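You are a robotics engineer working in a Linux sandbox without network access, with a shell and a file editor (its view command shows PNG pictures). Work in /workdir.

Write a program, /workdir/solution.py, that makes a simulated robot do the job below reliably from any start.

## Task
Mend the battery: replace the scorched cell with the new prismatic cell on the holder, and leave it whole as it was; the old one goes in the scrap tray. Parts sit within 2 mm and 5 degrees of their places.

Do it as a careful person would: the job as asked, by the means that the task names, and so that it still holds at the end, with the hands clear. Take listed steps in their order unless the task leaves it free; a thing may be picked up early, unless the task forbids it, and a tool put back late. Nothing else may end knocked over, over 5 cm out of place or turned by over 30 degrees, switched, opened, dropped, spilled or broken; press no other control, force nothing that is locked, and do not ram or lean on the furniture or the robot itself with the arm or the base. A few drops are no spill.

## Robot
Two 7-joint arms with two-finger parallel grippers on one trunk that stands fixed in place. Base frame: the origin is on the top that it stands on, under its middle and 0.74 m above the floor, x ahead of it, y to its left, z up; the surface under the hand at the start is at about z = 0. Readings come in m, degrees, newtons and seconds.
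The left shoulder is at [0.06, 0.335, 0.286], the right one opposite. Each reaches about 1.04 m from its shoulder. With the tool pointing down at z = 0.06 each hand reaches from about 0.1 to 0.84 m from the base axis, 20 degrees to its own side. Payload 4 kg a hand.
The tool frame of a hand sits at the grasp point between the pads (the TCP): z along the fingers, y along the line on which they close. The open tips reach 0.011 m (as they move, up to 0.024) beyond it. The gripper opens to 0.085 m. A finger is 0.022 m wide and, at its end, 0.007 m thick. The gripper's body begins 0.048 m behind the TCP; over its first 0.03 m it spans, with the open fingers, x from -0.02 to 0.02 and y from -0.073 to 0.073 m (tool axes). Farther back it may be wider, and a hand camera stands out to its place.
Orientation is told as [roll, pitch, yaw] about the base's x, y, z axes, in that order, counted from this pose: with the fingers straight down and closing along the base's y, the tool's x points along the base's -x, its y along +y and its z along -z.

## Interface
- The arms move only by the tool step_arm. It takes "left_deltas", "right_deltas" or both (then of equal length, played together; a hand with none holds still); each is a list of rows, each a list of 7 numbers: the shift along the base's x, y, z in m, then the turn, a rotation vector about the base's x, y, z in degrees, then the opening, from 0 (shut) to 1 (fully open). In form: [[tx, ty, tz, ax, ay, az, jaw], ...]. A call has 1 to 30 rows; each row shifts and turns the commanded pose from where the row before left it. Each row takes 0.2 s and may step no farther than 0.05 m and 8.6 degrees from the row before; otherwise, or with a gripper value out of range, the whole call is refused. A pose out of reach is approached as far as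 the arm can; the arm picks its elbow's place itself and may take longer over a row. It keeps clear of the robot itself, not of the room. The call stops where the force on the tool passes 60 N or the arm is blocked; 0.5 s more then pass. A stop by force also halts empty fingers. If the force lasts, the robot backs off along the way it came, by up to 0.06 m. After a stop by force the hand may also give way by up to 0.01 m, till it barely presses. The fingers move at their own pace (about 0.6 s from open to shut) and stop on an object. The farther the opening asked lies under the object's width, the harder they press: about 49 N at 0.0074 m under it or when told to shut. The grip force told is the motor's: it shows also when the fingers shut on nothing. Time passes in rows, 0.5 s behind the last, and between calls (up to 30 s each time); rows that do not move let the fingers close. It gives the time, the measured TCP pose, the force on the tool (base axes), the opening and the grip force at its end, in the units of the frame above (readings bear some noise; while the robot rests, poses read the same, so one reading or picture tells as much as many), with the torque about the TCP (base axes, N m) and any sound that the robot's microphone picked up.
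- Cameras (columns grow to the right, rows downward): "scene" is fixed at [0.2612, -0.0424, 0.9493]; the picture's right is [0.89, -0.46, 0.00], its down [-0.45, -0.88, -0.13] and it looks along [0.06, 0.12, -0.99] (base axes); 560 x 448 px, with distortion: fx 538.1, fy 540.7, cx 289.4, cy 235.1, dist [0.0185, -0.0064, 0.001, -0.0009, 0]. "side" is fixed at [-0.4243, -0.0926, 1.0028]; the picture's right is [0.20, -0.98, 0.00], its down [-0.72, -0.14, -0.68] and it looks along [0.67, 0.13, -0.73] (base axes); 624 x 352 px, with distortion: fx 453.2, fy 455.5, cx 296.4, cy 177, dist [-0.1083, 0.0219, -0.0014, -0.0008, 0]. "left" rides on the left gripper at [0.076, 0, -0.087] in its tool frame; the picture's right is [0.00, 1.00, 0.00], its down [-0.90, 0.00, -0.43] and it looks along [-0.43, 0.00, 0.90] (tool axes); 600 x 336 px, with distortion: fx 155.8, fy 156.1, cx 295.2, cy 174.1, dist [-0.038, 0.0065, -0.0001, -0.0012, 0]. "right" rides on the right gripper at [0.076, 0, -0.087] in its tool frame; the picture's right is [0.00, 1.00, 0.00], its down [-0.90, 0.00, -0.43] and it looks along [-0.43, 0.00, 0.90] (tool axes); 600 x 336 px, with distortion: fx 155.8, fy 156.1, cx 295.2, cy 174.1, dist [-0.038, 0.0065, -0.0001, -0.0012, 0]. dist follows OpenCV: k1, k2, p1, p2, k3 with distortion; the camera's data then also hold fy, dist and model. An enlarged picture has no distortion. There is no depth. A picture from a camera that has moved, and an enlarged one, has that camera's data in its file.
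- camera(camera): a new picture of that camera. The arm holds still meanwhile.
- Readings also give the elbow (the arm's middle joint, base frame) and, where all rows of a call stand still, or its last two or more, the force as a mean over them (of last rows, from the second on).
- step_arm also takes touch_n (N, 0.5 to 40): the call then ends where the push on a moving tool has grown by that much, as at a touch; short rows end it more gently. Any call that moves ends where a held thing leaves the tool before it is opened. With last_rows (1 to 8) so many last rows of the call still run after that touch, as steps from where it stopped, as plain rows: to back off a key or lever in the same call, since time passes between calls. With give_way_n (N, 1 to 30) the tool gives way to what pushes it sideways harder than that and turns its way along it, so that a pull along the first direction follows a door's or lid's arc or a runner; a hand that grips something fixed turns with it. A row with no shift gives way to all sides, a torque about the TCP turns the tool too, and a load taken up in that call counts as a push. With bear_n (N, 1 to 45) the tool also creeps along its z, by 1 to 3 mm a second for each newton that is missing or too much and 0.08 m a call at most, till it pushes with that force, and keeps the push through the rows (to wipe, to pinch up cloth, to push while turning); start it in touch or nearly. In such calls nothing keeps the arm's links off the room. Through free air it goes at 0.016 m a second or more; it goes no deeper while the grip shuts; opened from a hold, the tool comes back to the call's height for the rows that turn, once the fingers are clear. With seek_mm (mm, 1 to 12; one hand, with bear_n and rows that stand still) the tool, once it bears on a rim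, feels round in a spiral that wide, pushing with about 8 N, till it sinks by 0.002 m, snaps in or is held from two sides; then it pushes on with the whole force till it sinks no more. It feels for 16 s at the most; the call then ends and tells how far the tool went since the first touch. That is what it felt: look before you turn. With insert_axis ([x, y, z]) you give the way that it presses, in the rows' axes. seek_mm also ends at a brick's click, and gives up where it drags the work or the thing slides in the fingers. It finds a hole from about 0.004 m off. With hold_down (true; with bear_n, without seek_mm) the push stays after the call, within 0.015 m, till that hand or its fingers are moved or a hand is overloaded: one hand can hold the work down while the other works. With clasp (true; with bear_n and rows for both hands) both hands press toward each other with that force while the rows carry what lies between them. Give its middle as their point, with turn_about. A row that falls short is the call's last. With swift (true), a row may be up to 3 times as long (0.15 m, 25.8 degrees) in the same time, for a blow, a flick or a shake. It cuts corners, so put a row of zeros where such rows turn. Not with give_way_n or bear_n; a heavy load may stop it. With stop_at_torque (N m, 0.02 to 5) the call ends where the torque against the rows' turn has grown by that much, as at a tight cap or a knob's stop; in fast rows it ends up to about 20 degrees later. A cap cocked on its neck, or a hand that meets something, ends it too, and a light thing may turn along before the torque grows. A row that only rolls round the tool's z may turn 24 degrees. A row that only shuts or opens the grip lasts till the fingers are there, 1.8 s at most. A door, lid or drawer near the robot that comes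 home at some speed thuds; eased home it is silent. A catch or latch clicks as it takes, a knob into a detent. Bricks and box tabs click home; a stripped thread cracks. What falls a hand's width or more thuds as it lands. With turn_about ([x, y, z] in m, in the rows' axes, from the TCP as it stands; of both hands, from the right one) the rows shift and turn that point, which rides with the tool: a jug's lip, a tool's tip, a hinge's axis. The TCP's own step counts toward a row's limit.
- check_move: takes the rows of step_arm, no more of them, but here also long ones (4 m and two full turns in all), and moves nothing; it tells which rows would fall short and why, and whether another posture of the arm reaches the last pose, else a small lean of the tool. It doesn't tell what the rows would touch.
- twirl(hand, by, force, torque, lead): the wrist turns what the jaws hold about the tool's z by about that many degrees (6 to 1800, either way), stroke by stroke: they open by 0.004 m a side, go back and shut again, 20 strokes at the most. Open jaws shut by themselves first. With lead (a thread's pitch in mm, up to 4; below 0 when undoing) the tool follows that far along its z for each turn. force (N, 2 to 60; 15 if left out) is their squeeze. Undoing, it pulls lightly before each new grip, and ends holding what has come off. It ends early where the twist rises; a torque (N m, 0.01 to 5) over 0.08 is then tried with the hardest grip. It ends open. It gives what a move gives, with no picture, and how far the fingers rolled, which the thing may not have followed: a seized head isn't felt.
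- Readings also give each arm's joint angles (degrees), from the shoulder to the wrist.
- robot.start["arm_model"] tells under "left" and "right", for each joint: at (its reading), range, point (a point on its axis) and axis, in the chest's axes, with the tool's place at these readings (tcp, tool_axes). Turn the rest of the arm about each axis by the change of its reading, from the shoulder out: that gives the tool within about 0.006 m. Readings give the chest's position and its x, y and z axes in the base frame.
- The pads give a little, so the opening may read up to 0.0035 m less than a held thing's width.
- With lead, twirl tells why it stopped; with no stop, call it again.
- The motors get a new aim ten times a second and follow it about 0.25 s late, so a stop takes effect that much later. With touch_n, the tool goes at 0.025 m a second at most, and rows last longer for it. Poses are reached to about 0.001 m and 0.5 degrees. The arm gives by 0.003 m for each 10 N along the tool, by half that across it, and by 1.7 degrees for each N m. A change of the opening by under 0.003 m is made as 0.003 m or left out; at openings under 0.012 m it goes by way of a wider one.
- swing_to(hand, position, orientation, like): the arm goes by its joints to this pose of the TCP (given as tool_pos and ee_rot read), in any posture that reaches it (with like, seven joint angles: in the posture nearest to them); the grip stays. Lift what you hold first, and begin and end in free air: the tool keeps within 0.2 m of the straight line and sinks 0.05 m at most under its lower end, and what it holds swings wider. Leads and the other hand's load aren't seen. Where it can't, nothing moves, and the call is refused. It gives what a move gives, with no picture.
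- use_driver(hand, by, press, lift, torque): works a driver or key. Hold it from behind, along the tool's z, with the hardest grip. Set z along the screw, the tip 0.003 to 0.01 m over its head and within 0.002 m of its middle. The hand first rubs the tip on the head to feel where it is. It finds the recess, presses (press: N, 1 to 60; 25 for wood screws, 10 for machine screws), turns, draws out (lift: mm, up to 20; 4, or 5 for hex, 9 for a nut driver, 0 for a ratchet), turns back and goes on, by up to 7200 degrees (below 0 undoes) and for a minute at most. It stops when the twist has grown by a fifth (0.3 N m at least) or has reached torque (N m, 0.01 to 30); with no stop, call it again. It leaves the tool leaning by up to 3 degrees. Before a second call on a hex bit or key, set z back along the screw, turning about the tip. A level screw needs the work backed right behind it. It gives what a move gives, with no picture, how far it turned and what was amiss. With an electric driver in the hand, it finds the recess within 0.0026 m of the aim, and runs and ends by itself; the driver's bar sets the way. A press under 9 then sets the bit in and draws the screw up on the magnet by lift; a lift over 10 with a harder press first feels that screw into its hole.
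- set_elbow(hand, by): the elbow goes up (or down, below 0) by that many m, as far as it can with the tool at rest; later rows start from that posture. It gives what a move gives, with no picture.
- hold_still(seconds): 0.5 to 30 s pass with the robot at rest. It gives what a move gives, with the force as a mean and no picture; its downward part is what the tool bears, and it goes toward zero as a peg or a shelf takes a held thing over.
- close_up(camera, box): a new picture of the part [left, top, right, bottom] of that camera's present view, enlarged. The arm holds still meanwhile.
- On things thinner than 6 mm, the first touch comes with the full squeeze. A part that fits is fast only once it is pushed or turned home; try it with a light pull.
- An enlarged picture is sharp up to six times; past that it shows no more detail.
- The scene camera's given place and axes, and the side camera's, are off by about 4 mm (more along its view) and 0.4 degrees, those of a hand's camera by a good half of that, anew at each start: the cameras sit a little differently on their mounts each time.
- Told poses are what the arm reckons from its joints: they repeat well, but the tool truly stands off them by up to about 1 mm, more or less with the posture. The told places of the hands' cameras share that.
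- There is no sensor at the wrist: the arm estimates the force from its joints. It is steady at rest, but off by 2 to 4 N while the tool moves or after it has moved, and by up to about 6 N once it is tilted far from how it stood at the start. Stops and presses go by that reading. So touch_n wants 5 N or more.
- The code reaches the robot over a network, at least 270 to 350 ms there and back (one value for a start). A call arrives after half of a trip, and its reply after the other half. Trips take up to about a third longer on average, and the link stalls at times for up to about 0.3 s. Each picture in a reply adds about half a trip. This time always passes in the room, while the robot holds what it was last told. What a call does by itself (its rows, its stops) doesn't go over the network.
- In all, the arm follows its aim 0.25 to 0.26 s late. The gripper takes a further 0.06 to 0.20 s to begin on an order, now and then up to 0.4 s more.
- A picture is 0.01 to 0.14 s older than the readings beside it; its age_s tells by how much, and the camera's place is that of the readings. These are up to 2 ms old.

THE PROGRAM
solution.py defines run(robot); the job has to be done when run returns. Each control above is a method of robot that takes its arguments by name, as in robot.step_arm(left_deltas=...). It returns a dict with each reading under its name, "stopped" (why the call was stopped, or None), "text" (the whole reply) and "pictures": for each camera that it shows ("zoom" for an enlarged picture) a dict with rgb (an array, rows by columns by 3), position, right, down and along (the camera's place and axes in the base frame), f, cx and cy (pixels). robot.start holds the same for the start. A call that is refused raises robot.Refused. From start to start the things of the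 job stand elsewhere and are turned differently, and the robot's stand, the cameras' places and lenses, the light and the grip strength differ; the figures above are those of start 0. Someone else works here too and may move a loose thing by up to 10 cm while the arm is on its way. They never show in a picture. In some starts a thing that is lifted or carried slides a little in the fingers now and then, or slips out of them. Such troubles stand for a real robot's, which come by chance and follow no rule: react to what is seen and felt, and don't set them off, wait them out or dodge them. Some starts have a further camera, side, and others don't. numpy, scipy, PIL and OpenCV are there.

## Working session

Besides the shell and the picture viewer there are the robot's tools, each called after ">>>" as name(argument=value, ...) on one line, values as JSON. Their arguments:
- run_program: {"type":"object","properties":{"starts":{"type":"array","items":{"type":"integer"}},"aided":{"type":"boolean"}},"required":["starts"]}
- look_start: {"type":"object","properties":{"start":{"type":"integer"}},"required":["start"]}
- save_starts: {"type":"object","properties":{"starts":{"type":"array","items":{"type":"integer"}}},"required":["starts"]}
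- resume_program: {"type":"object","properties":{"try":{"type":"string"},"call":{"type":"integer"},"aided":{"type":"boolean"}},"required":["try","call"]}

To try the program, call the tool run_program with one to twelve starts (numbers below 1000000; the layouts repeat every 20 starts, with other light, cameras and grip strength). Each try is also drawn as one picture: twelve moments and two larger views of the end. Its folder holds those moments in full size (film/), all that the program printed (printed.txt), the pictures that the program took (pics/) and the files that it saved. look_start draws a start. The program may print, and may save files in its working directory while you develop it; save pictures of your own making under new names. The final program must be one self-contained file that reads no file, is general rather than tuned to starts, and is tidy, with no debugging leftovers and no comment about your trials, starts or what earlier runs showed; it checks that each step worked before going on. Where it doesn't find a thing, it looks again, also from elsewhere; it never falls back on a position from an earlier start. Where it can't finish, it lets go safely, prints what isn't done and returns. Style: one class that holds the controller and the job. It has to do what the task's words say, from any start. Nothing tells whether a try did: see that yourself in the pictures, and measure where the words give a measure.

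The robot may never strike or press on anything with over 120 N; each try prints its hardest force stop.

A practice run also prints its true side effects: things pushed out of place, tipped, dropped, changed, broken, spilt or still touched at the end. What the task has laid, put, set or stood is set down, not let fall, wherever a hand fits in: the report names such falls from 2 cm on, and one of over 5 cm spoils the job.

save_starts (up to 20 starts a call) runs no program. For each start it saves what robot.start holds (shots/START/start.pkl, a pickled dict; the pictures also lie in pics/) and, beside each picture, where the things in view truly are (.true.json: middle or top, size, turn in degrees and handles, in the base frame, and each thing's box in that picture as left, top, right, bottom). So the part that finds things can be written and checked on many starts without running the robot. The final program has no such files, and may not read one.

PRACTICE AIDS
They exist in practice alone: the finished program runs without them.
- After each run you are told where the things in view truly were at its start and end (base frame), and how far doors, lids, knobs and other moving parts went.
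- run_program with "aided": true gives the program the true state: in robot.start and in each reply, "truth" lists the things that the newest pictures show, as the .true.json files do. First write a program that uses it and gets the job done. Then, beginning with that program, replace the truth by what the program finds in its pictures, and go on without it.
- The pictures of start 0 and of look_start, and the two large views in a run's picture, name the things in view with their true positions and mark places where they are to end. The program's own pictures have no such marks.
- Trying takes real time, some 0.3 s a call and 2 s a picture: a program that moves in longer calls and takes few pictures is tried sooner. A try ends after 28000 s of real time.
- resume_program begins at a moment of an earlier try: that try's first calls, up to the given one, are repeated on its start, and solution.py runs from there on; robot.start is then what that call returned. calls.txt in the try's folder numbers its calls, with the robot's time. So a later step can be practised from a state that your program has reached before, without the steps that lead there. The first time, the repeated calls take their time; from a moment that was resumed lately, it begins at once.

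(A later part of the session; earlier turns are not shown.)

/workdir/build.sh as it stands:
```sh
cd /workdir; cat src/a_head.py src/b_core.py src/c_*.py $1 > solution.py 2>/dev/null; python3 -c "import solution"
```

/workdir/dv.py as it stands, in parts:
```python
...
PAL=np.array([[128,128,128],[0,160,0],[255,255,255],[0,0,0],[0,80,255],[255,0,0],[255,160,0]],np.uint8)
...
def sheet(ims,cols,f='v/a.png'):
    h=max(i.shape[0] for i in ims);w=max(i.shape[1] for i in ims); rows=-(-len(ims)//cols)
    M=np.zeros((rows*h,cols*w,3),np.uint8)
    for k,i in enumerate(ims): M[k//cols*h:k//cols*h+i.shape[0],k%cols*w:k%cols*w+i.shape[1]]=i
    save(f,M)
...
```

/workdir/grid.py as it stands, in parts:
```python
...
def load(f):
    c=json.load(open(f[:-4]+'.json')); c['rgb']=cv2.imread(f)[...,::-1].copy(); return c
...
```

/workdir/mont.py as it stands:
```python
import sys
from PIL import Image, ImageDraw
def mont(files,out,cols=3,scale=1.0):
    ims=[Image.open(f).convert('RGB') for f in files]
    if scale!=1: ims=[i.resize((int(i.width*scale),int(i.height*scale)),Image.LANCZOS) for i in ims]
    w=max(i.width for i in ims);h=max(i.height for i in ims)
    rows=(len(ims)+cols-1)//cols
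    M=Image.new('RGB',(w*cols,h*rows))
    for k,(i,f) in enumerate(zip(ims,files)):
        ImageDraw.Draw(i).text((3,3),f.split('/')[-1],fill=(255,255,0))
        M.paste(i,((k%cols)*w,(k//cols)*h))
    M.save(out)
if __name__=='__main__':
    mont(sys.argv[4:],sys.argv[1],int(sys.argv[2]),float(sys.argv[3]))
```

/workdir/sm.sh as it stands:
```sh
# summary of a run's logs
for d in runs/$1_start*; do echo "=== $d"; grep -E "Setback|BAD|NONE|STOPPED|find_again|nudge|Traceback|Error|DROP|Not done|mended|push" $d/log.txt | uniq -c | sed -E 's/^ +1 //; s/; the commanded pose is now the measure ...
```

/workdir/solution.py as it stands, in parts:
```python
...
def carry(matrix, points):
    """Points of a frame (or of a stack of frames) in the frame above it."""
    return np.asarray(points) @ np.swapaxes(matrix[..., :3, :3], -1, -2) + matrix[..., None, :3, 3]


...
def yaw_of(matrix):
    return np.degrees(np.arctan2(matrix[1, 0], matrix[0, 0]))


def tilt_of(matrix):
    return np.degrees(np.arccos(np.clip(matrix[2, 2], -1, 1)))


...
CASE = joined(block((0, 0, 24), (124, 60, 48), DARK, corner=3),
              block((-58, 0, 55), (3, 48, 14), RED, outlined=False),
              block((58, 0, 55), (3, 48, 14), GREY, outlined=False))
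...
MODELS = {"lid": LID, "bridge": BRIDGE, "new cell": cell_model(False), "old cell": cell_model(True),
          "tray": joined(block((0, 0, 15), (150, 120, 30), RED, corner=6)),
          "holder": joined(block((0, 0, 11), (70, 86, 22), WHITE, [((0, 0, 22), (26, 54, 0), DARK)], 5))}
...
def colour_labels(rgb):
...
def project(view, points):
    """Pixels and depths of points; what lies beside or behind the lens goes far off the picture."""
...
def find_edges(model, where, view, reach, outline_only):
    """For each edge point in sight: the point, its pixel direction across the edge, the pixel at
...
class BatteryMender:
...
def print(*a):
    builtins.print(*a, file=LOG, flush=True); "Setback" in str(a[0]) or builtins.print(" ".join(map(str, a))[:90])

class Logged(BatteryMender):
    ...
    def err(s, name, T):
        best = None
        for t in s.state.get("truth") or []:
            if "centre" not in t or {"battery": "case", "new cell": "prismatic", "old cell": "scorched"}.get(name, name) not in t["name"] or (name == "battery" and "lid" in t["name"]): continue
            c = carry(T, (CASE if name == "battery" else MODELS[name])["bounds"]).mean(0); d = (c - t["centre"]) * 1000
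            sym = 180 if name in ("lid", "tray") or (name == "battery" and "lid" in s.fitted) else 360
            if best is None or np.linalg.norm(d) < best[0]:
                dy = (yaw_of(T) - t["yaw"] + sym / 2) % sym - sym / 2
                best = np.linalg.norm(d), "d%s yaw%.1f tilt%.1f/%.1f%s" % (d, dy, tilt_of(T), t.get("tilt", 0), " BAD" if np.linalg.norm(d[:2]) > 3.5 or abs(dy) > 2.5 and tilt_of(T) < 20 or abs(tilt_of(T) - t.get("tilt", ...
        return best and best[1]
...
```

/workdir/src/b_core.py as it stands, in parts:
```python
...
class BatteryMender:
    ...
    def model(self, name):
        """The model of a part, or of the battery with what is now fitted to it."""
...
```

```bash
cd /workdir && sh sm.sh 022
```

```text
=== runs/022_start20
[57 114s] DROP lid from [317.1  80.9 132.7]
Setback: the lid slipped out of the right hand
[65 123s] find_again lid (([212.4, 149. ,  68.6]), 147, (), 'd[ 0.5 -0.4  1.3] yaw0.0 tilt147.0/144.0') TRUE [([0.226, 0.165, 0.035], 138.0, 144)]
[237 427s] look lid [0.05, 0.59, 0.44] lean NONE d[ 0.5 -0.4  1.3] yaw0.0 tilt147.0/144.0
Setback: the lid is not where it was
[267 487s] find_again lid (([211.9, 149.1,  69.5]), 147, (), 'd[-0.1 -0.4  2.2] yaw-0.0 tilt147.0/144.0') TRUE [([0.226, 0.165, 0.035], 138.0, 144)]
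[288 542s] DROP lid from [313.9 228.4 132. ]
Setback: the lid slipped out of the left hand
[298 556s] look lid [0.33, 0.68]  moved 6.6 d[ 3.4 12.5 -0.2] yaw31.4 tilt90.0/90.0 BAD
[298 556s] find_again lid (([222.5, 204.9,  61.8]), 90, (), 'd[ 3.4 12.5 -0.2] yaw31.4 tilt90.0/90.0 BAD') TRUE [([0.251, 0.214, 0.062], 125.0, 90)]
[303 568s] look lid [0.27, 0.28]  NONE d[ 3.4 12.5 -0.2] yaw31.4 tilt90.0/90.0 BAD
Setback: the lid is not where it was
[313 583s] find_again lid (([230. , 246.1,  62.6]), 90, (), 'd[0.6 0.3 0.6] yaw-21.7 tilt90.0/90.0') TRUE [([0.251, 0.214, 0.062], 125.0, 90)]
Setback: the lid does not go home
The battery is mended.
=== runs/022_start22
[170 324s] DROP new cell from [350.4 -17.2 113.4]
Setback: the new cell slipped out of the right hand
[221 437s] find_again new cell False TRUE [([0.352, 0.038, 0.048], -92.0, 0), ([0.351, 0.01, 0.048], 88.0, 0), ([0.363, -0.018, 0.069], -92.0, 49), ([0.349, -0.046, 0.048], 88.0, 0)]
Setback: cannot find the new cell
[273 558s] find_again new cell False TRUE [([0.352, 0.038, 0.048], -92.0, 0), ([0.351, 0.01, 0.048], 88.0, 0), ([0.363, -0.018, 0.069], -92.0, 49), ([0.349, -0.046, 0.048], 88.0, 0)]
Setback: cannot find the new cell
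[330 691s] find_again new cell False TRUE [([0.352, 0.038, 0.048], -92.0, 0), ([0.351, 0.01, 0.048], 88.0, 0), ([0.363, -0.018, 0.069], -92.0, 49), ([0.349, -0.046, 0.048], 88.0, 0)]
Setback: cannot find the new cell
[387 819s] find_again new cell False TRUE [([0.352, 0.038, 0.048], -92.0, 0), ([0.351, 0.01, 0.048], 88.0, 0), ([0.363, -0.018, 0.069], -92.0, 49), ([0.349, -0.046, 0.048], 88.0, 0)]
Setback: cannot find the new cell
[440 946s] find_again new cell False TRUE [([0.352, 0.038, 0.048], -92.0, 0), ([0.351, 0.01, 0.048], 88.0, 0), ([0.363, -0.018, 0.069], -92.0, 49), ([0.349, -0.046, 0.048], 88.0, 0)]
Setback: cannot find the new cell
[499 1081s] find_again new cell False TRUE [([0.352, 0.038, 0.048], -92.0, 0), ([0.351, 0.01, 0.048], 88.0, 0), ([0.363, -0.018, 0.069], -92.0, 49), ([0.349, -0.046, 0.048], 88.0, 0)]
Setback: cannot find the new cell
[552 1206s] find_again new cell False TRUE [([0.352, 0.038, 0.048], -92.0, 0), ([0.351, 0.01, 0.048], 88.0, 0), ([0.363, -0.018, 0.069], -92.0, 49), ([0.349, -0.046, 0.048], 88.0, 0)]
Setback: cannot find the new cell
[605 1332s] find_again new cell False TRUE [([0.352, 0.038, 0.048], -92.0, 0), ([0.351, 0.01, 0.048], 88.0, 0), ([0.363, -0.018, 0.069], -92.0, 49), ([0.349, -0.046, 0.048], 88.0, 0)]
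Setback: cannot find the new cell
Not done: put in the new cell; put the bridge back; put the lid back
=== runs/022_start23
[159 310s] load right old cell [0.38, 0.3, 0.37, 0.43, 0.21]  slid [-44.7   0.7   1.4] [  0.2 -24.2   0. ] d[-17.6  18.  -13.3] yaw-0.2 tilt24.4/0.0 BAD
Setback: the old cell has shifted in the fingers
[164 316s] load right old cell [0.42, 0.48, 0.48, 0.39, 0.49]  slid [ -1.9  -0.5 -31.7] [ -0.1 -15.7  -0.1] d[-18.   17.8  -1.6] yaw-0.2 tilt15.4/24.0 BAD
Setback: the old cell has shifted in the fingers
[167 322s] look tray [0.0, 0.0]  NONE d[0.2 0.5 2. ] yaw0.2 tilt0.0/0.0
Setback: the tray is not where it was
[174 336s] find_again tray (([350.6, 120.8,   0.8]), 0, (), 'd[0.6 0.8 0.8] yaw-0.2 tilt0.0/0.0') TRUE [([0.35, 0.12, 0.015], -90.0, 0)]
[177 347s] look tray [0.0, 0.0]  NONE d[0.6 0.8 0.8] yaw-0.2 tilt0.0/0.0
Setback: the tray is not where it was
[186 366s] find_again tray (([350.3, 119.7,   1.1]), 0, (), 'd[ 0.3 -0.3  1.1] yaw-0.3 tilt0.0/0.0') TRUE [([0.35, 0.12, 0.015], -90.0, 0)]
[189 376s] look tray [0.0, 0.0]  NONE d[ 0.3 -0.3  1.1] yaw-0.3 tilt0.0/0.0
Setback: the tray is not where it was
[196 388s] find_again tray (([350.1, 119.5,   1.1]), 0, (), 'd[ 0.1 -0.5  1.1] yaw-0.2 tilt0.0/0.0') TRUE [([0.35, 0.12, 0.015], -90.0, 0)]
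[199 398s] look tray [0.08, 0.0]  NONE d[ 0.1 -0.5  1.1] yaw-0.2 tilt0.0/0.0
Setback: the tray is not where it was
[207 416s] find_again tray (([350.4, 120.9,   0.9]), 0, (), 'd[0.4 0.9 0.9] yaw-0.2 tilt0.0/0.0') TRUE [([0.35, 0.12, 0.015], -90.0, 0)]
[214 438s] look tray [0.07, 0.11]  NONE d[0.4 0.9 0.9] yaw-0.2 tilt0.0/0.0
Setback: the tray is not where it was
[226 459s] find_again tray (([350.5, 120.5,   1.1]), 0, (), 'd[0.5 0.5 1.1] yaw-0.3 tilt0.0/0.0') TRUE [([0.35, 0.12, 0.015], -90.0, 0)]
[229 470s] look tray [0.09, 0.0]  NONE d[0.5 0.5 1.1] yaw-0.3 tilt0.0/0.0
Setback: the tray is not where it was
[241 493s] find_again tray (([349.9, 119.8,   1.1]), 0, (), 'd[-0.1 -0.2  1.1] yaw-0.3 tilt0.0/0.0') TRUE [([0.35, 0.12, 0.015], -90.0, 0)]
[244 502s] look tray [0.06, 0.0]  NONE d[-0.1 -0.2  1.1] yaw-0.3 tilt0.0/0.0
Setback: the tray is not where it was
Setback: the old cell has shifted in the fingers
Not done: put the scorched cell in the tray; put in the new cell; put the bridge back; put the lid back
=== runs/022_start28
The battery is mended.
=== runs/022_start32
[143 269s] look tray [0.76, 0.6]  moved 7.7 d[1.4 4.1 1.1] yaw-0.7 tilt0.0/0.0 BAD
[210 385s]     swing_to STOPPED: stopped (right hand): the held thing left the tool ['heard: thud']
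Setback: the bridge slipped out of the right hand
[218 393s] find_again bridge (([277.7, 197.2,   0.6]), 0, (), 'd[-0.3  0.2  0.6] yaw-0.4 tilt0.0/0.0') TRUE [([0.278, 0.197, 0.01], -64.0, 0)]
[264 462s] DROP lid from [ 352.1 -300.8   85.2]
Setback: the lid slipped out of the right hand
[272 470s] find_again lid (([ 374. , -276.7,    0.3]), 0, (), 'd[-0.   0.3 -0.2] yaw-0.5 tilt0.0/0.0') TRUE [([0.374, -0.277, 0.039], -71.0, 0)]
The battery is mended.
=== runs/022_start33
[192 363s] DROP new cell from [197.1 -51.5 116.6]
Setback: the new cell slipped out of the left hand
[200 371s] find_again new cell (([167.1, -64.2,  33.7]), 90, ('holder',), 'd[ 0.8  0.  -0.3] yaw-30.5 tilt90.0/90.0') TRUE [([0.285, -0.106, 0.048], -128.0, 0), ([0.268, -0.128, 0.048], 52.0, 0), ([0.138, -0.09
[213 402s]     step_arm STOPPED: stopped in row 5 (right hand): the held thing left the tool []
Setback: the new cell slipped out of the right hand
[222 419s] find_again new cell (([160.3, -72.4,  34.3]), 90, ('holder',), 'd[-0.9  0.7  0.3] yaw-156.2 tilt90.0/90.0') TRUE [([0.285, -0.106, 0.048], -128.0, 0), ([0.268, -0.128, 0.048], 52.0, 0), ([0.132, -0.1
[236 448s] load left new cell [0.87, 0.88, 0.87, 0.93, 0.83]  slid [ 0.6 -0.1 -0.3] [ 0.   7.7 -0. ] d[-0.   0.5 -5.4] yaw37.6 tilt97.7/90.0 BAD
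[239 456s] load left new cell [0.87, 0.9, 0.85, 0.9, 0.85]  slid [2.6 0.  3.7] [ 0.  -0.1 -0. ] d[ 4.4  5.4 -1.8] yaw-179.7 tilt179.8/170.0 BAD
[245 466s] look new cell [0.1, 0.0]  NONE d[-18. -19.  32.] yaw0.2 tilt180.0/90.0 BAD
Setback: the new cell is not where it was
[258 490s] find_again new cell (([237.2, 121.5,  11.9]), 90, (), 'd[-0.6  0.2 -0.1] yaw-5.0 tilt90.0/90.0') TRUE [([0.285, -0.106, 0.048], -128.0, 0), ([0.268, -0.128, 0.048], 52.0, 0), ([0.208, 0.089, 0.012], 
The battery is mended.
```

```bash
cd /workdir && cat > lk.py <<'E'
"""offline bench on saved looks"""
import glob,pickle,sys,time
from dv import PAL,save,sheet,eul
import solution as S
from solution import *
np.set_printoptions(precision=2,suppress=True,linewidth=200)
def loads(f):
    L=[]; f=open(f,'rb')
    while True:
        try: L.append(pickle.load(f))
        except EOFError: return L
def looks(pat='runs/0*/looks.pkl',want=lambda l:True):
    for f in sorted(glob.glob(pat)):
        for l in loads(f):
            l['run']=f.split('/')[1]
            if want(l): yield l
def unpack(l):
    v=dict(l['view']); v['rgb']=cv2.imdecode(v['smooth'],1); v['smooth']=v['rgb'].astype(np.float32); v['labels']=colour_labels(v['smooth']); v['cover']=cv2.imdecode(v['cover'],-1).astype(np.float32)/5000
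    return v
def overlay(model,T,v,im=None):
    im=v['rgb'].copy() if im is None else im
    pts,ac,pix,sc=S.find_edges(model,T,v,.001,False); uv=project(v,carry(T,pts))[0]
    for a,b,c,s in zip(uv,pix,ac,sc):
        ok=np.isfinite(b[0]) and abs((a-b)@c)/s<.0006
        cv2.circle(im,tuple(np.rint(a*16).astype(int)),14,(0,255,255) if ok else (255,0,255),-1,cv2.LINE_AA,4)
    return im
def mender(l):
    m=BatteryMender.__new__(BatteryMender); m.fitted,m.pocket,m.seats,m.things,m.models=l['fitted'],l['pocket'],l['seats'],l['things'],MC; return m
MC={}
def err(l,T):
    name=l['name']; best=None
    for t in l['truth'] or []:
        if "centre" not in t or {"battery":"case","new cell":"prismatic","old cell":"scorched"}.get(name,name) not in t["name"] or (name=="battery" and "lid" in t["name"]): continue
        c=carry(T,(CASE if name=="battery" else MODELS[name])["bounds"]).mean(0); d=(c-t["centre"])*1000
        sym=180 if name in("lid","tray") or (name=="battery" and "lid" in l['fitted']) else 360
        if best is None or np.linalg.norm(d)<np.linalg.norm(best[:3]):
            best=np.r_[d,(yaw_of(T)-t["yaw"]+sym/2)%sym-sym/2 if tilt_of(T)<20 else 0,tilt_of(T)-t.get("tilt",0)]
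    return best
def label(im,s): cv2.putText(im,s,(4,14),0,.45,(255,255,0),1,cv2.LINE_AA); return im
E
sh build.sh; cat > t.py <<'E'
from lk import *
ims=[]
for l in looks(want=lambda l:l['kind']=='load' and l['name']=='old cell'):
    v=unpack(l); T=l['tool']@l['held']; print(l['run'],l['n'],err(l,T),err(l,l['tool']@l['result']))
    if len(ims)<12 and l['run'][-2:] in('23','11','18','32','t5') and l['n']<400 and not(l['run'][-2:]=='23' and l['n']>160):
        ims+= [label(v['rgb'].copy(),l['run']),overlay(MODELS['old cell'],T,v)]
sheet(ims[:10],2)
E
python3 t.py
```

```text
018_start11 169 [ 0.12 -1.18 -0.5  -0.05  0.22] [-0.85 -0.32  1.26 -0.05  0.83]
018_start14 174 [ 0.02 -0.24 -0.71 -0.37  0.22] [-0.32  0.15  0.48 -0.35  1.24]
018_start15 161 [ 0.2  -0.3   0.02  0.18  0.14] [ 0.47 -0.24  0.78  0.16  1.27]
018_start18 282 [ 0.22 -0.25 -1.29  0.07  0.  ] [ 1.33 -1.4  -0.47  0.06  0.87]
018_start5 234 [ 0.9  -0.07  0.04 -0.13  0.14] [ 1.33  0.04  0.1  -0.13  0.65]
018_start9 207 [-0.04  0.03  2.92 -0.04  0.1 ] [ 0.76 -0.62 -0.24 -0.05  0.68]
022_start20 149 [ 0.36 -0.35 -0.5   0.12  0.32] [ 1.56 -0.91 -0.04  0.11  0.78]
022_start22 145 [ 0.7   0.8   0.43 -0.31  0.2 ] [ 0.62 -0.6   1.3  -0.32  0.51]
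022_start23 159 [ 0.51 -0.05  1.03 -0.16  0.22] [-17.59  17.99 -13.3    0.    24.36]
022_start23 164 [-12.45  11.44 -24.38  -0.28 -23.56] [-18.05  17.78  -1.57  -0.19  -8.56]
022_start23 250 [-12.86  21.38  -8.34  -0.01 -39.66] [-0.78  0.85  0.75  0.   -0.36]
022_start23 252 [-0.2  -0.32  1.56 -0.02 -0.52] [-0.34 -0.34  0.56 -0.07 -0.36]
022_start28 142 [ 0.22 -0.3   0.9  -0.2  -0.59] [ 0.28  0.08  1.62 -0.22 -0.03]
022_start32 144 [-0.56  0.71  0.66 -0.85  0.5 ] [-0.87  0.1   1.32 -0.85  1.21]
022_start33 164 [-0.67  0.52  0.42 -0.1   0.36] [-0.69  0.03  0.82 -0.1   0.44]
```

View /workdir/v/a.png

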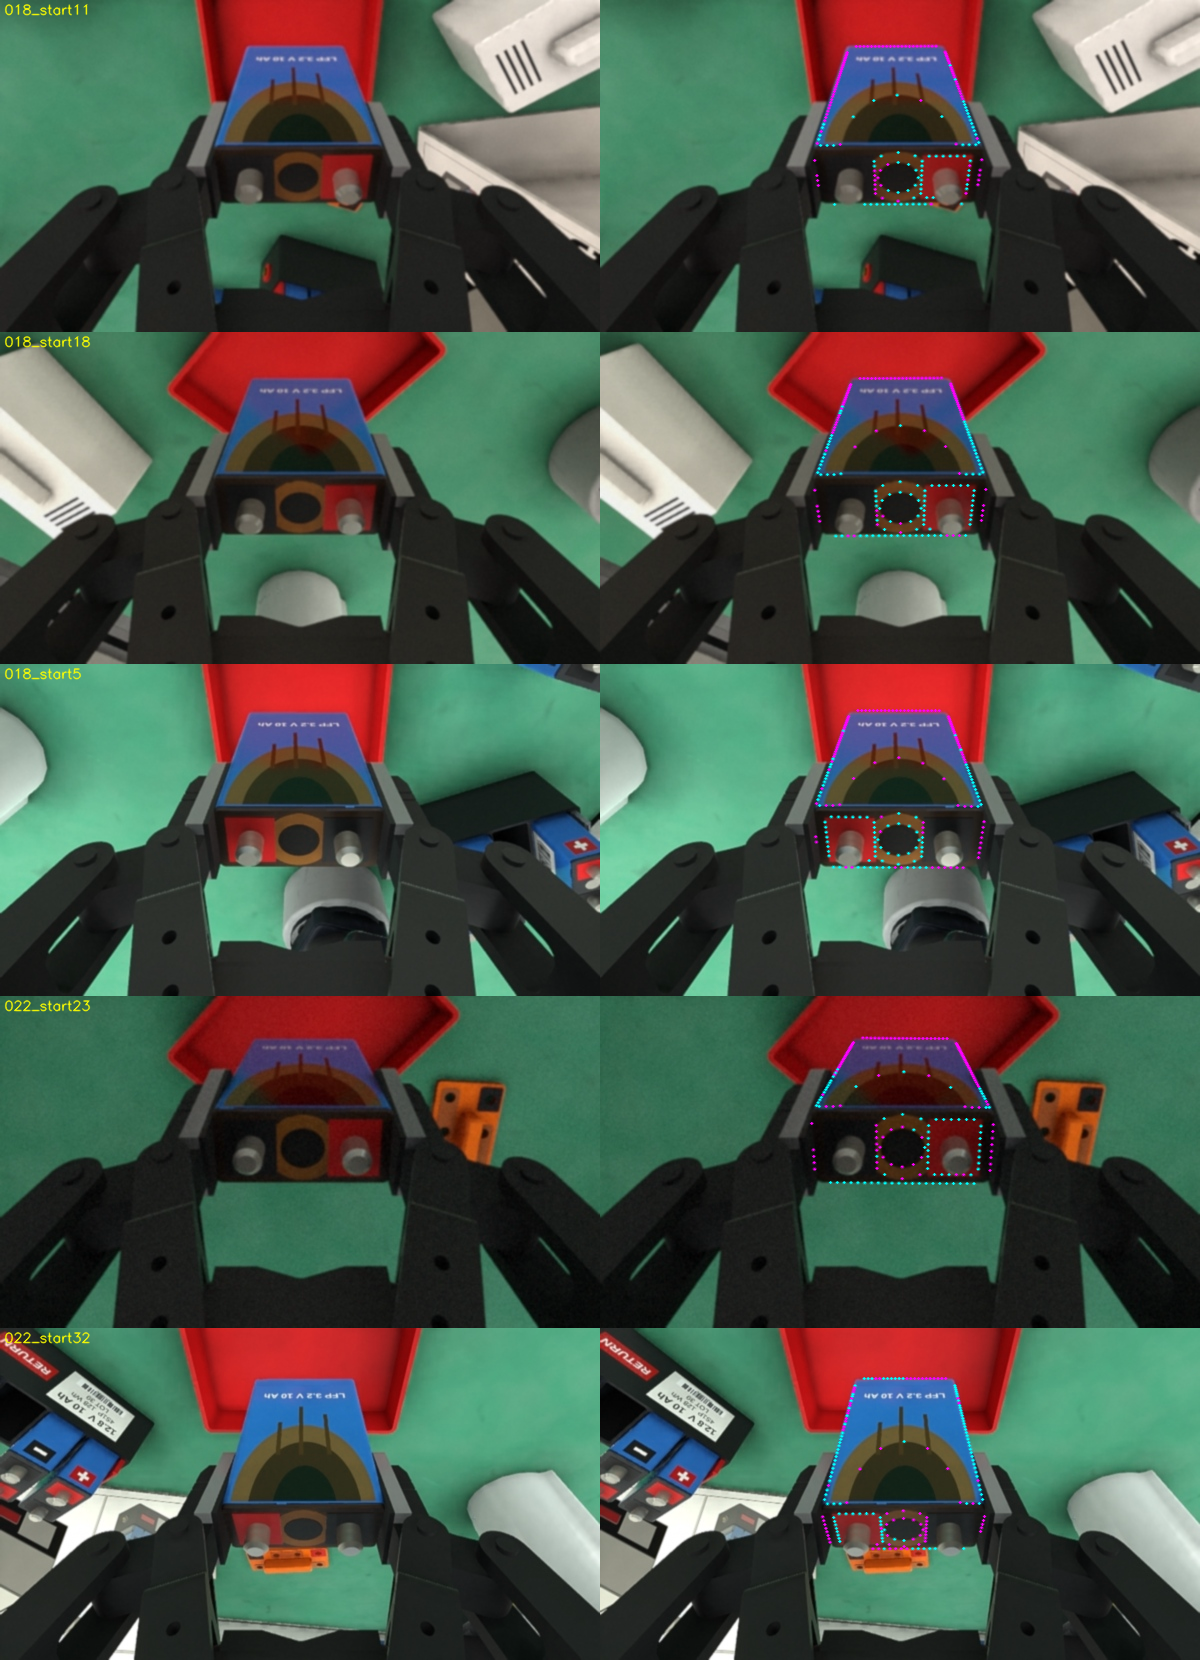

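```bash
cd /workdir && cat > t.py <<'E'
from lk import *
ims=[]
for l in looks('runs/022*/looks.pkl',want=lambda l:(l['run'][-2:],l['n']) in (('23',167),('23',177),('20',237),('20',298),('20',303),('20',313),('32',143)) and l['kind']=='look'):
    v=unpack(l); T=l['guess'] if l['result'] is None else l['result']; m=mender(l)
    sh=v['rgb'].copy(); sh[v['cover']<8]//=2
    ims+= [label(overlay(m.model(l['name']),T,v,sh),l['run']+' %d'%l['n']),PAL[v['labels']]]
ims=[cv2.resize(i,None,fx=.66,fy=.66,interpolation=cv2.INTER_AREA) for i in ims]
sheet(ims,4)
E
python3 t.py; grep -A14 "\[313 583s\] find" runs/022_start20/log.txt | cut -c1-170;  grep -B8 -A10 "does not go home" runs/022_start20/log.txt | cut -c1-170
```

```text
[313 583s] find_again lid (array([230. , 246.1,  62.6]), 90, (), 'd[0.6 0.3 0.6] yaw-21.7 tilt90.0/90.0') TRUE [([0.251, 0.214, 0.062], 125.0, 90)]
[321 607s] look lid [0.69, 0.68]  moved 1.8 d[ 0.4  0.4 -1.2] yaw69.9 tilt90.0/90.0
[327 617s] close right lid 60.1 lean 62 [1.2 3.1 0.7] 57.5
[328 617s] load right lid [0.37, 0.15, 0.21, 0.22, 0.16]  slid [ 0.7  0.2 -0.6] [ 0.  -0.3  0.1] d[ 0.8  0.4 -0.1] yaw-21.5 tilt89.7/90.0
[329 620s]     z right 165.8 [ 1.1  3.3 -0.4] [ 0.  -0.5 -0.1]
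[331 624s] look battery [0.66, 0.66]  moved 3.6 d[ 2.2 -1.  -1.4] yaw-0.4 tilt0.0/0.0
[332 624s] load right lid [0.52, 0.02, 0.05, 0.03, 0.03]  slid [ 0.3 -0.2  0.3] [0.  0.3 0.2] d[ 0.8  0.3 -1. ] yaw-0.6 tilt0.4/1.0
[333 627s]     z right 197.6 [ 0.4  0.5 -0.6] [-0.3 -0.4 -0.1]
[337 632s] load right lid [0.56, 0.05, 0.56, 0.03, 0.06]  slid [-0.2  0.2  0.2] [ 0.1 -0.1  0. ] d[ 1.1  0.5 -1. ] yaw-0.1 tilt0.5/1.0
[338 634s]     z right 195.3 [ 1.2  1.  -2.3] [ 0.1 -0.5  0.1]
[343 642s] lower right lid 11.8 [-1.1  1.2] [-0.2 -0.5 -0.9] at 0.37 0.00
Setback: the lid does not go home
[346 646s] look battery [0.73, 0.73]  moved 0.8 d[ 2.1 -1.5 -2. ] yaw-0.5 tilt0.0/0.0
[347 646s] load right lid [0.54, 0.04, 0.02, 0.05, 0.04]  slid [ 0.2 -0.2 -0.3] [ 0.  -0.   0.1] d[ 0.3  0.2 -0.2] yaw-0.3 tilt0.4/1.0
[348 649s]     z right 195.2 [ 0.3  0.1 -1.9] [ 0.1 -0.4  0.1]
[328 617s] load right lid [0.37, 0.15, 0.21, 0.22, 0.16]  slid [ 0.7  0.2 -0.6] [ 0.  -0.3  0.1] d[ 0.8  0.4 -0.1] yaw-21.5 tilt89.7/90.0
[329 620s]     z right 165.8 [ 1.1  3.3 -0.4] [ 0.  -0.5 -0.1]
[331 624s] look battery [0.66, 0.66]  moved 3.6 d[ 2.2 -1.  -1.4] yaw-0.4 tilt0.0/0.0
[332 624s] load right lid [0.52, 0.02, 0.05, 0.03, 0.03]  slid [ 0.3 -0.2  0.3] [0.  0.3 0.2] d[ 0.8  0.3 -1. ] yaw-0.6 tilt0.4/1.0
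[333 627s]     z right 197.6 [ 0.4  0.5 -0.6] [-0.3 -0.4 -0.1]
[337 632s] load right lid [0.56, 0.05, 0.56, 0.03, 0.06]  slid [-0.2  0.2  0.2] [ 0.1 -0.1  0. ] d[ 1.1  0.5 -1. ] yaw-0.1 tilt0.5/1.0
[338 634s]     z right 195.3 [ 1.2  1.  -2.3] [ 0.1 -0.5  0.1]
[343 642s] lower right lid 11.8 [-1.1  1.2] [-0.2 -0.5 -0.9] at 0.37 0.00
Setback: the lid does not go home
[346 646s] look battery [0.73, 0.73]  moved 0.8 d[ 2.1 -1.5 -2. ] yaw-0.5 tilt0.0/0.0
[347 646s] load right lid [0.54, 0.04, 0.02, 0.05, 0.04]  slid [ 0.2 -0.2 -0.3] [ 0.  -0.   0.1] d[ 0.3  0.2 -0.2] yaw-0.3 tilt0.4/1.0
[348 649s]     z right 195.2 [ 0.3  0.1 -1.9] [ 0.1 -0.4  0.1]
[352 654s] load right lid [0.58, 0.58, 0.03, 0.03, 0.03]  slid [-0.2  0.2  0.3] [ 0.  -0.1 -0.1] d[ 0.7 -0.1 -1.1] yaw-0.7 tilt0.3/1.0
[353 656s]     z right 194.4 [-1.1 -0.2 -2.2] [ 0.1 -0.8  0.1]
[356 662s] lower right lid 2.7 [0.2 0.9] [-0.3  0.3  1. ] at 0.37 0.00
[357 664s]     z right 117.5 [-0.7 -0.4  4.7] [ 0.3 -0.6  0.1]
[358 665s]     z right 117.4 [-0.9 -0.4  9.2] [ 0.2 -0.5  0. ]
[359 666s]     z right 117.4 [-0.8  0.7 12.7] [ 0.1 -0.7  0.1]
[360 667s]     z right 117.2 [-1.2  0.4 16.7] [ 0.1 -0.6  0. ]
```

View /workdir/v/a.png

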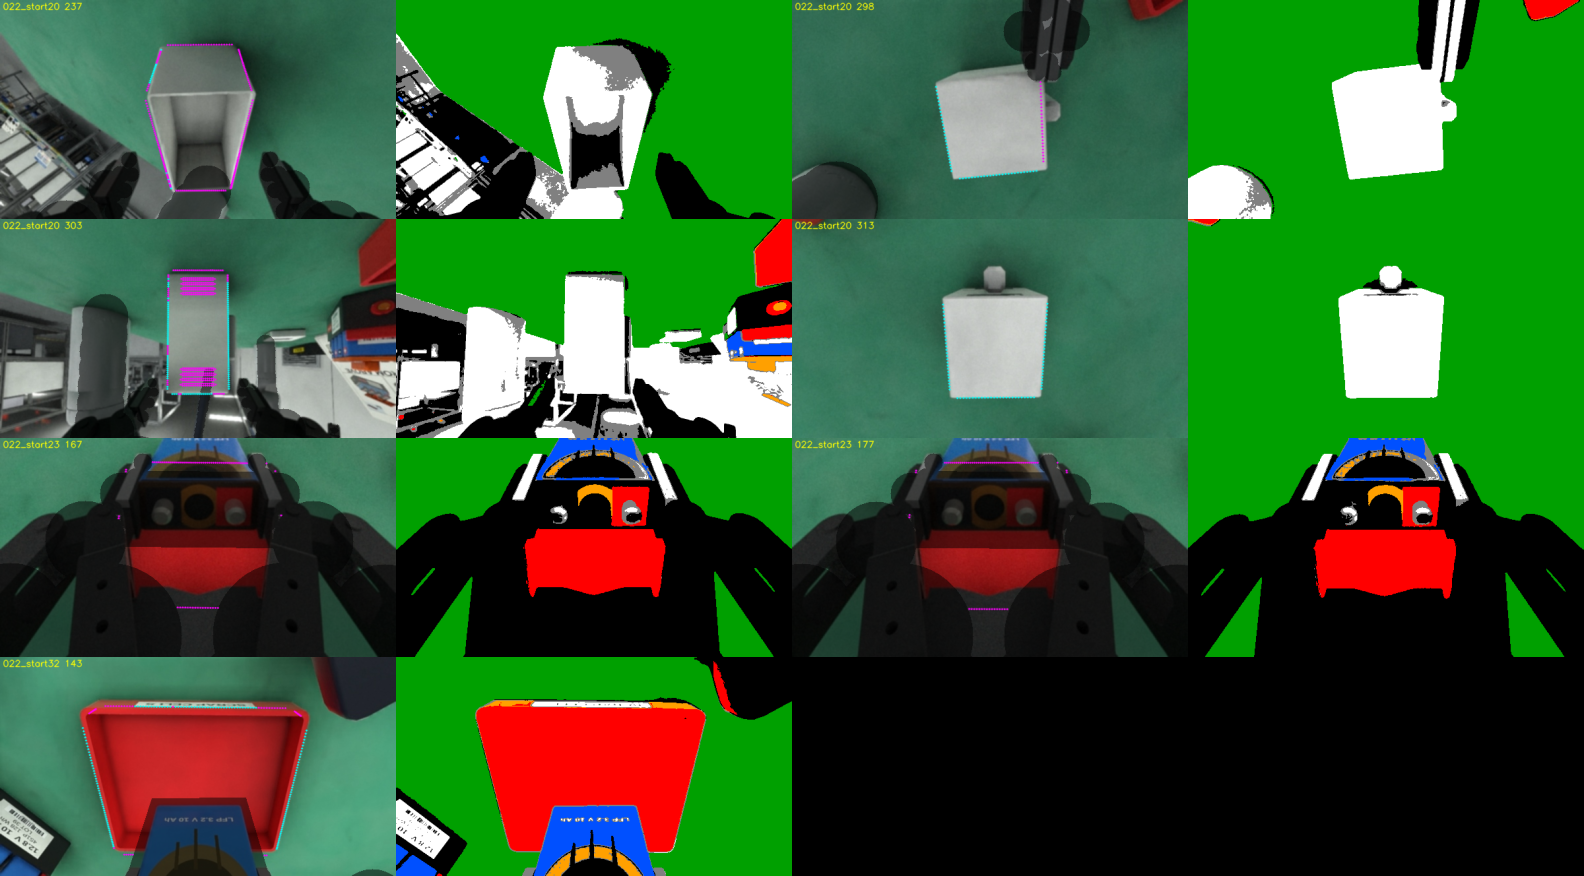

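```bash
cd /workdir && grep -A32 "\[200 371s\] find" runs/022_start33/log.txt | cut -c1-190; ls runs/022_start22/pics | sed -n 60,110p | tr '\n' ' '
```

```text
[200 371s] find_again new cell (array([167.1, -64.2,  33.7]), 90, ('holder',), 'd[ 0.8  0.  -0.3] yaw-30.5 tilt90.0/90.0') TRUE [([0.285, -0.106, 0.048], -128.0, 0), ([0.268, -0.128, 0.048],
[205 390s] look new cell [0.78, 0.78] lean moved 1.9 d[-0.1 -0.2  1.4] yaw160.1 tilt90.0/90.0
[211 400s] close right new cell 52.0 lean 50 [-1.1 -0.1 -0.8] 53.6
[212 400s] load right new cell [1.0, 1.0, 1.0, 0.98, 0.98]  slid [-0.2  0.2  0.6] [-0.  -0.1  0. ] d[-0.3  0.3  1.2] yaw-70.9 tilt89.9/90.0
[213 402s]     step_arm STOPPED: stopped in row 5 (right hand): the held thing left the tool; the commanded pose is now the measured one []
Setback: the new cell slipped out of the right hand
[222 419s] look new cell [0.73, 0.74, 0.75] lean moved 1.5 d[-0.9  0.7  0.3] yaw-156.2 tilt90.0/90.0
[222 419s] find_again new cell (array([160.3, -72.4,  34.3]), 90, ('holder',), 'd[-0.9  0.7  0.3] yaw-156.2 tilt90.0/90.0') TRUE [([0.285, -0.106, 0.048], -128.0, 0), ([0.268, -0.128, 0.048]
[229 438s] look new cell [0.85, 0.83, 0.57] lean moved 0.8 d[-1.8  0.7  0.7] yaw-170.8 tilt90.0/90.0
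[235 448s] close left new cell 52.0 lean 50 [-0.1 -1.  -1. ] 53.6
[236 448s] load left new cell [0.87, 0.88, 0.87, 0.93, 0.83]  slid [ 0.6 -0.1 -0.3] [ 0.   7.7 -0. ] d[-0.   0.5 -5.4] yaw37.6 tilt97.7/90.0 BAD
[239 456s] load left new cell [0.87, 0.9, 0.85, 0.9, 0.85]  slid [2.6 0.  3.7] [ 0.  -0.1 -0. ] d[ 4.4  5.4 -1.8] yaw-179.7 tilt179.8/170.0 BAD
[242 463s] lower left new cell -1.6 [0.1 0.2] [ 0.5 -1.2 -1.9] at 0.18 0.06
[243 464s]     step_arm   ['heard: thud']
[245 466s] look new cell [0.1, 0.0]  NONE d[-18. -19.  32.] yaw0.2 tilt180.0/90.0 BAD
Setback: the new cell is not where it was
[258 490s] look new cell [0.79, 0.74]  moved 2.4 d[-0.6  0.2 -0.1] yaw-5.0 tilt90.0/90.0
[258 490s] find_again new cell (array([237.2, 121.5,  11.9]), 90, (), 'd[-0.6  0.2 -0.1] yaw-5.0 tilt90.0/90.0') TRUE [([0.285, -0.106, 0.048], -128.0, 0), ([0.268, -0.128, 0.048], 52.0, 0),
[266 513s] look new cell [0.67, 0.67]  moved 0.6 d[-0.8 -0.   0.3] yaw-0.3 tilt90.0/90.0
[272 522s] close left new cell 52.0 lean 35 [ 0.3 -1.   1.5] 53.4
[273 522s] load left new cell [0.67, 0.67, 0.66, 0.35, 0.65]  slid [-0.5 -0.5  0.8] [-0.   0.4  0. ] d[-0.1  0.4 -0.9] yaw178.5 tilt90.4/90.0
[276 531s] load left new cell [0.45, 0.45, 0.54, 0.48, 0.41]  slid [ 0.4 -0.2 -0.7] [-0.   1.5  0. ] d[-1.5 -0.9  0.3] yaw-0.3 tilt1.7/0.0
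[281 540s] lower left new cell 0.6 [-0.  -1.2] [ 1.2 -1.4  1. ] at 0.18 0.08
[284 544s] look new cell [0.84, 0.89]  moved 2.2 d[-0.6 -0.1  0.2] yaw-0.9 tilt0.0/0.0
[289 560s] look new cell [0.87, 0.87]  moved 0.9 d[0.1 0.  0.7] yaw-0.3 tilt0.0/0.0
[295 569s] close right new cell 52.0 lean 0 [-0.2 -0.7 -0.4] 53.2
[296 569s] load right new cell [0.78, 0.78, 0.82, 0.8, 0.7]  slid [-0.8 -0.  -0.2] [-0.  -0.9  0. ] d[-0.2 -0.7  0.9] yaw-0.4 tilt0.9/0.0
[299 575s] look battery [0.65, 0.65]  moved 0.5 d[-0.  -1.   0.6] yaw-0.1 tilt0.0/0.0
[300 575s] load right new cell [0.8, 0.8, 0.68, 0.8, 0.81]  slid [ 0.1 -0.  -0.1] [0. 0. 0.] d[-0.3  0.4  1.3] yaw-0.5 tilt0.1/1.0
[301 577s]     z right 184.3 [-0.6 -1.  -2.3] [ 0.4 -1.6  0.5]
[303 580s] load right new cell [0.8, 0.8, 0.38, 0.82, 0.74]  slid [ 0.2  0.  -0.6] [ 0.  -0.1  0. ] d[-0.4  0.2  1.2] yaw0.1 tilt0.2/1.0
[304 582s]     z right 184.6 [-0.3 -1.1 -2.3] [ 0.3 -1.8  0.7]
[309 591s] lower right new cell 1.2 [ 0.3 -0.1] [-1.1 -1.7 -2. ] at 0.25 -0.15
148_zoom.png 158_zoom.json 158_zoom.png 176_zoom.json 176_zoom.png 177_zoom.json 177_zoom.png 186_zoom.json 186_zoom.png 187_zoom.json 187_zoom.png 192_zoom.json 192_zoom.png 198_zoom.json 198_zoom.png 202_zoom.json 202_zoom.png 203_zoom.json 203_zoom.png 207_scene.json 207_scene.png 208_right.json 208_right.png 209_left.json 209_left.png 210_side.json 210_side.png 213_zoom.json 213_zoom.png 214_right.json 214_right.png 215_left.json 215_left.png 217_right.json 217_right.png 219_right.json 219_right.png 222_right.json 222_right.png 224_left.json 224_left.png 226_left.json 226_left.png 228_left.json 228_left.png 229_scene.json 229_scene.png 230_side.json 230_side.png 232_right.json 232_right.png 
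```

```bash
cd /workdir && P=runs/022_start22/pics; python3 mont.py v/a.png 2 1 $P/213_zoom.png $P/214_right.png $P/208_right.png $P/229_scene.png
```

```text
(no output)
```

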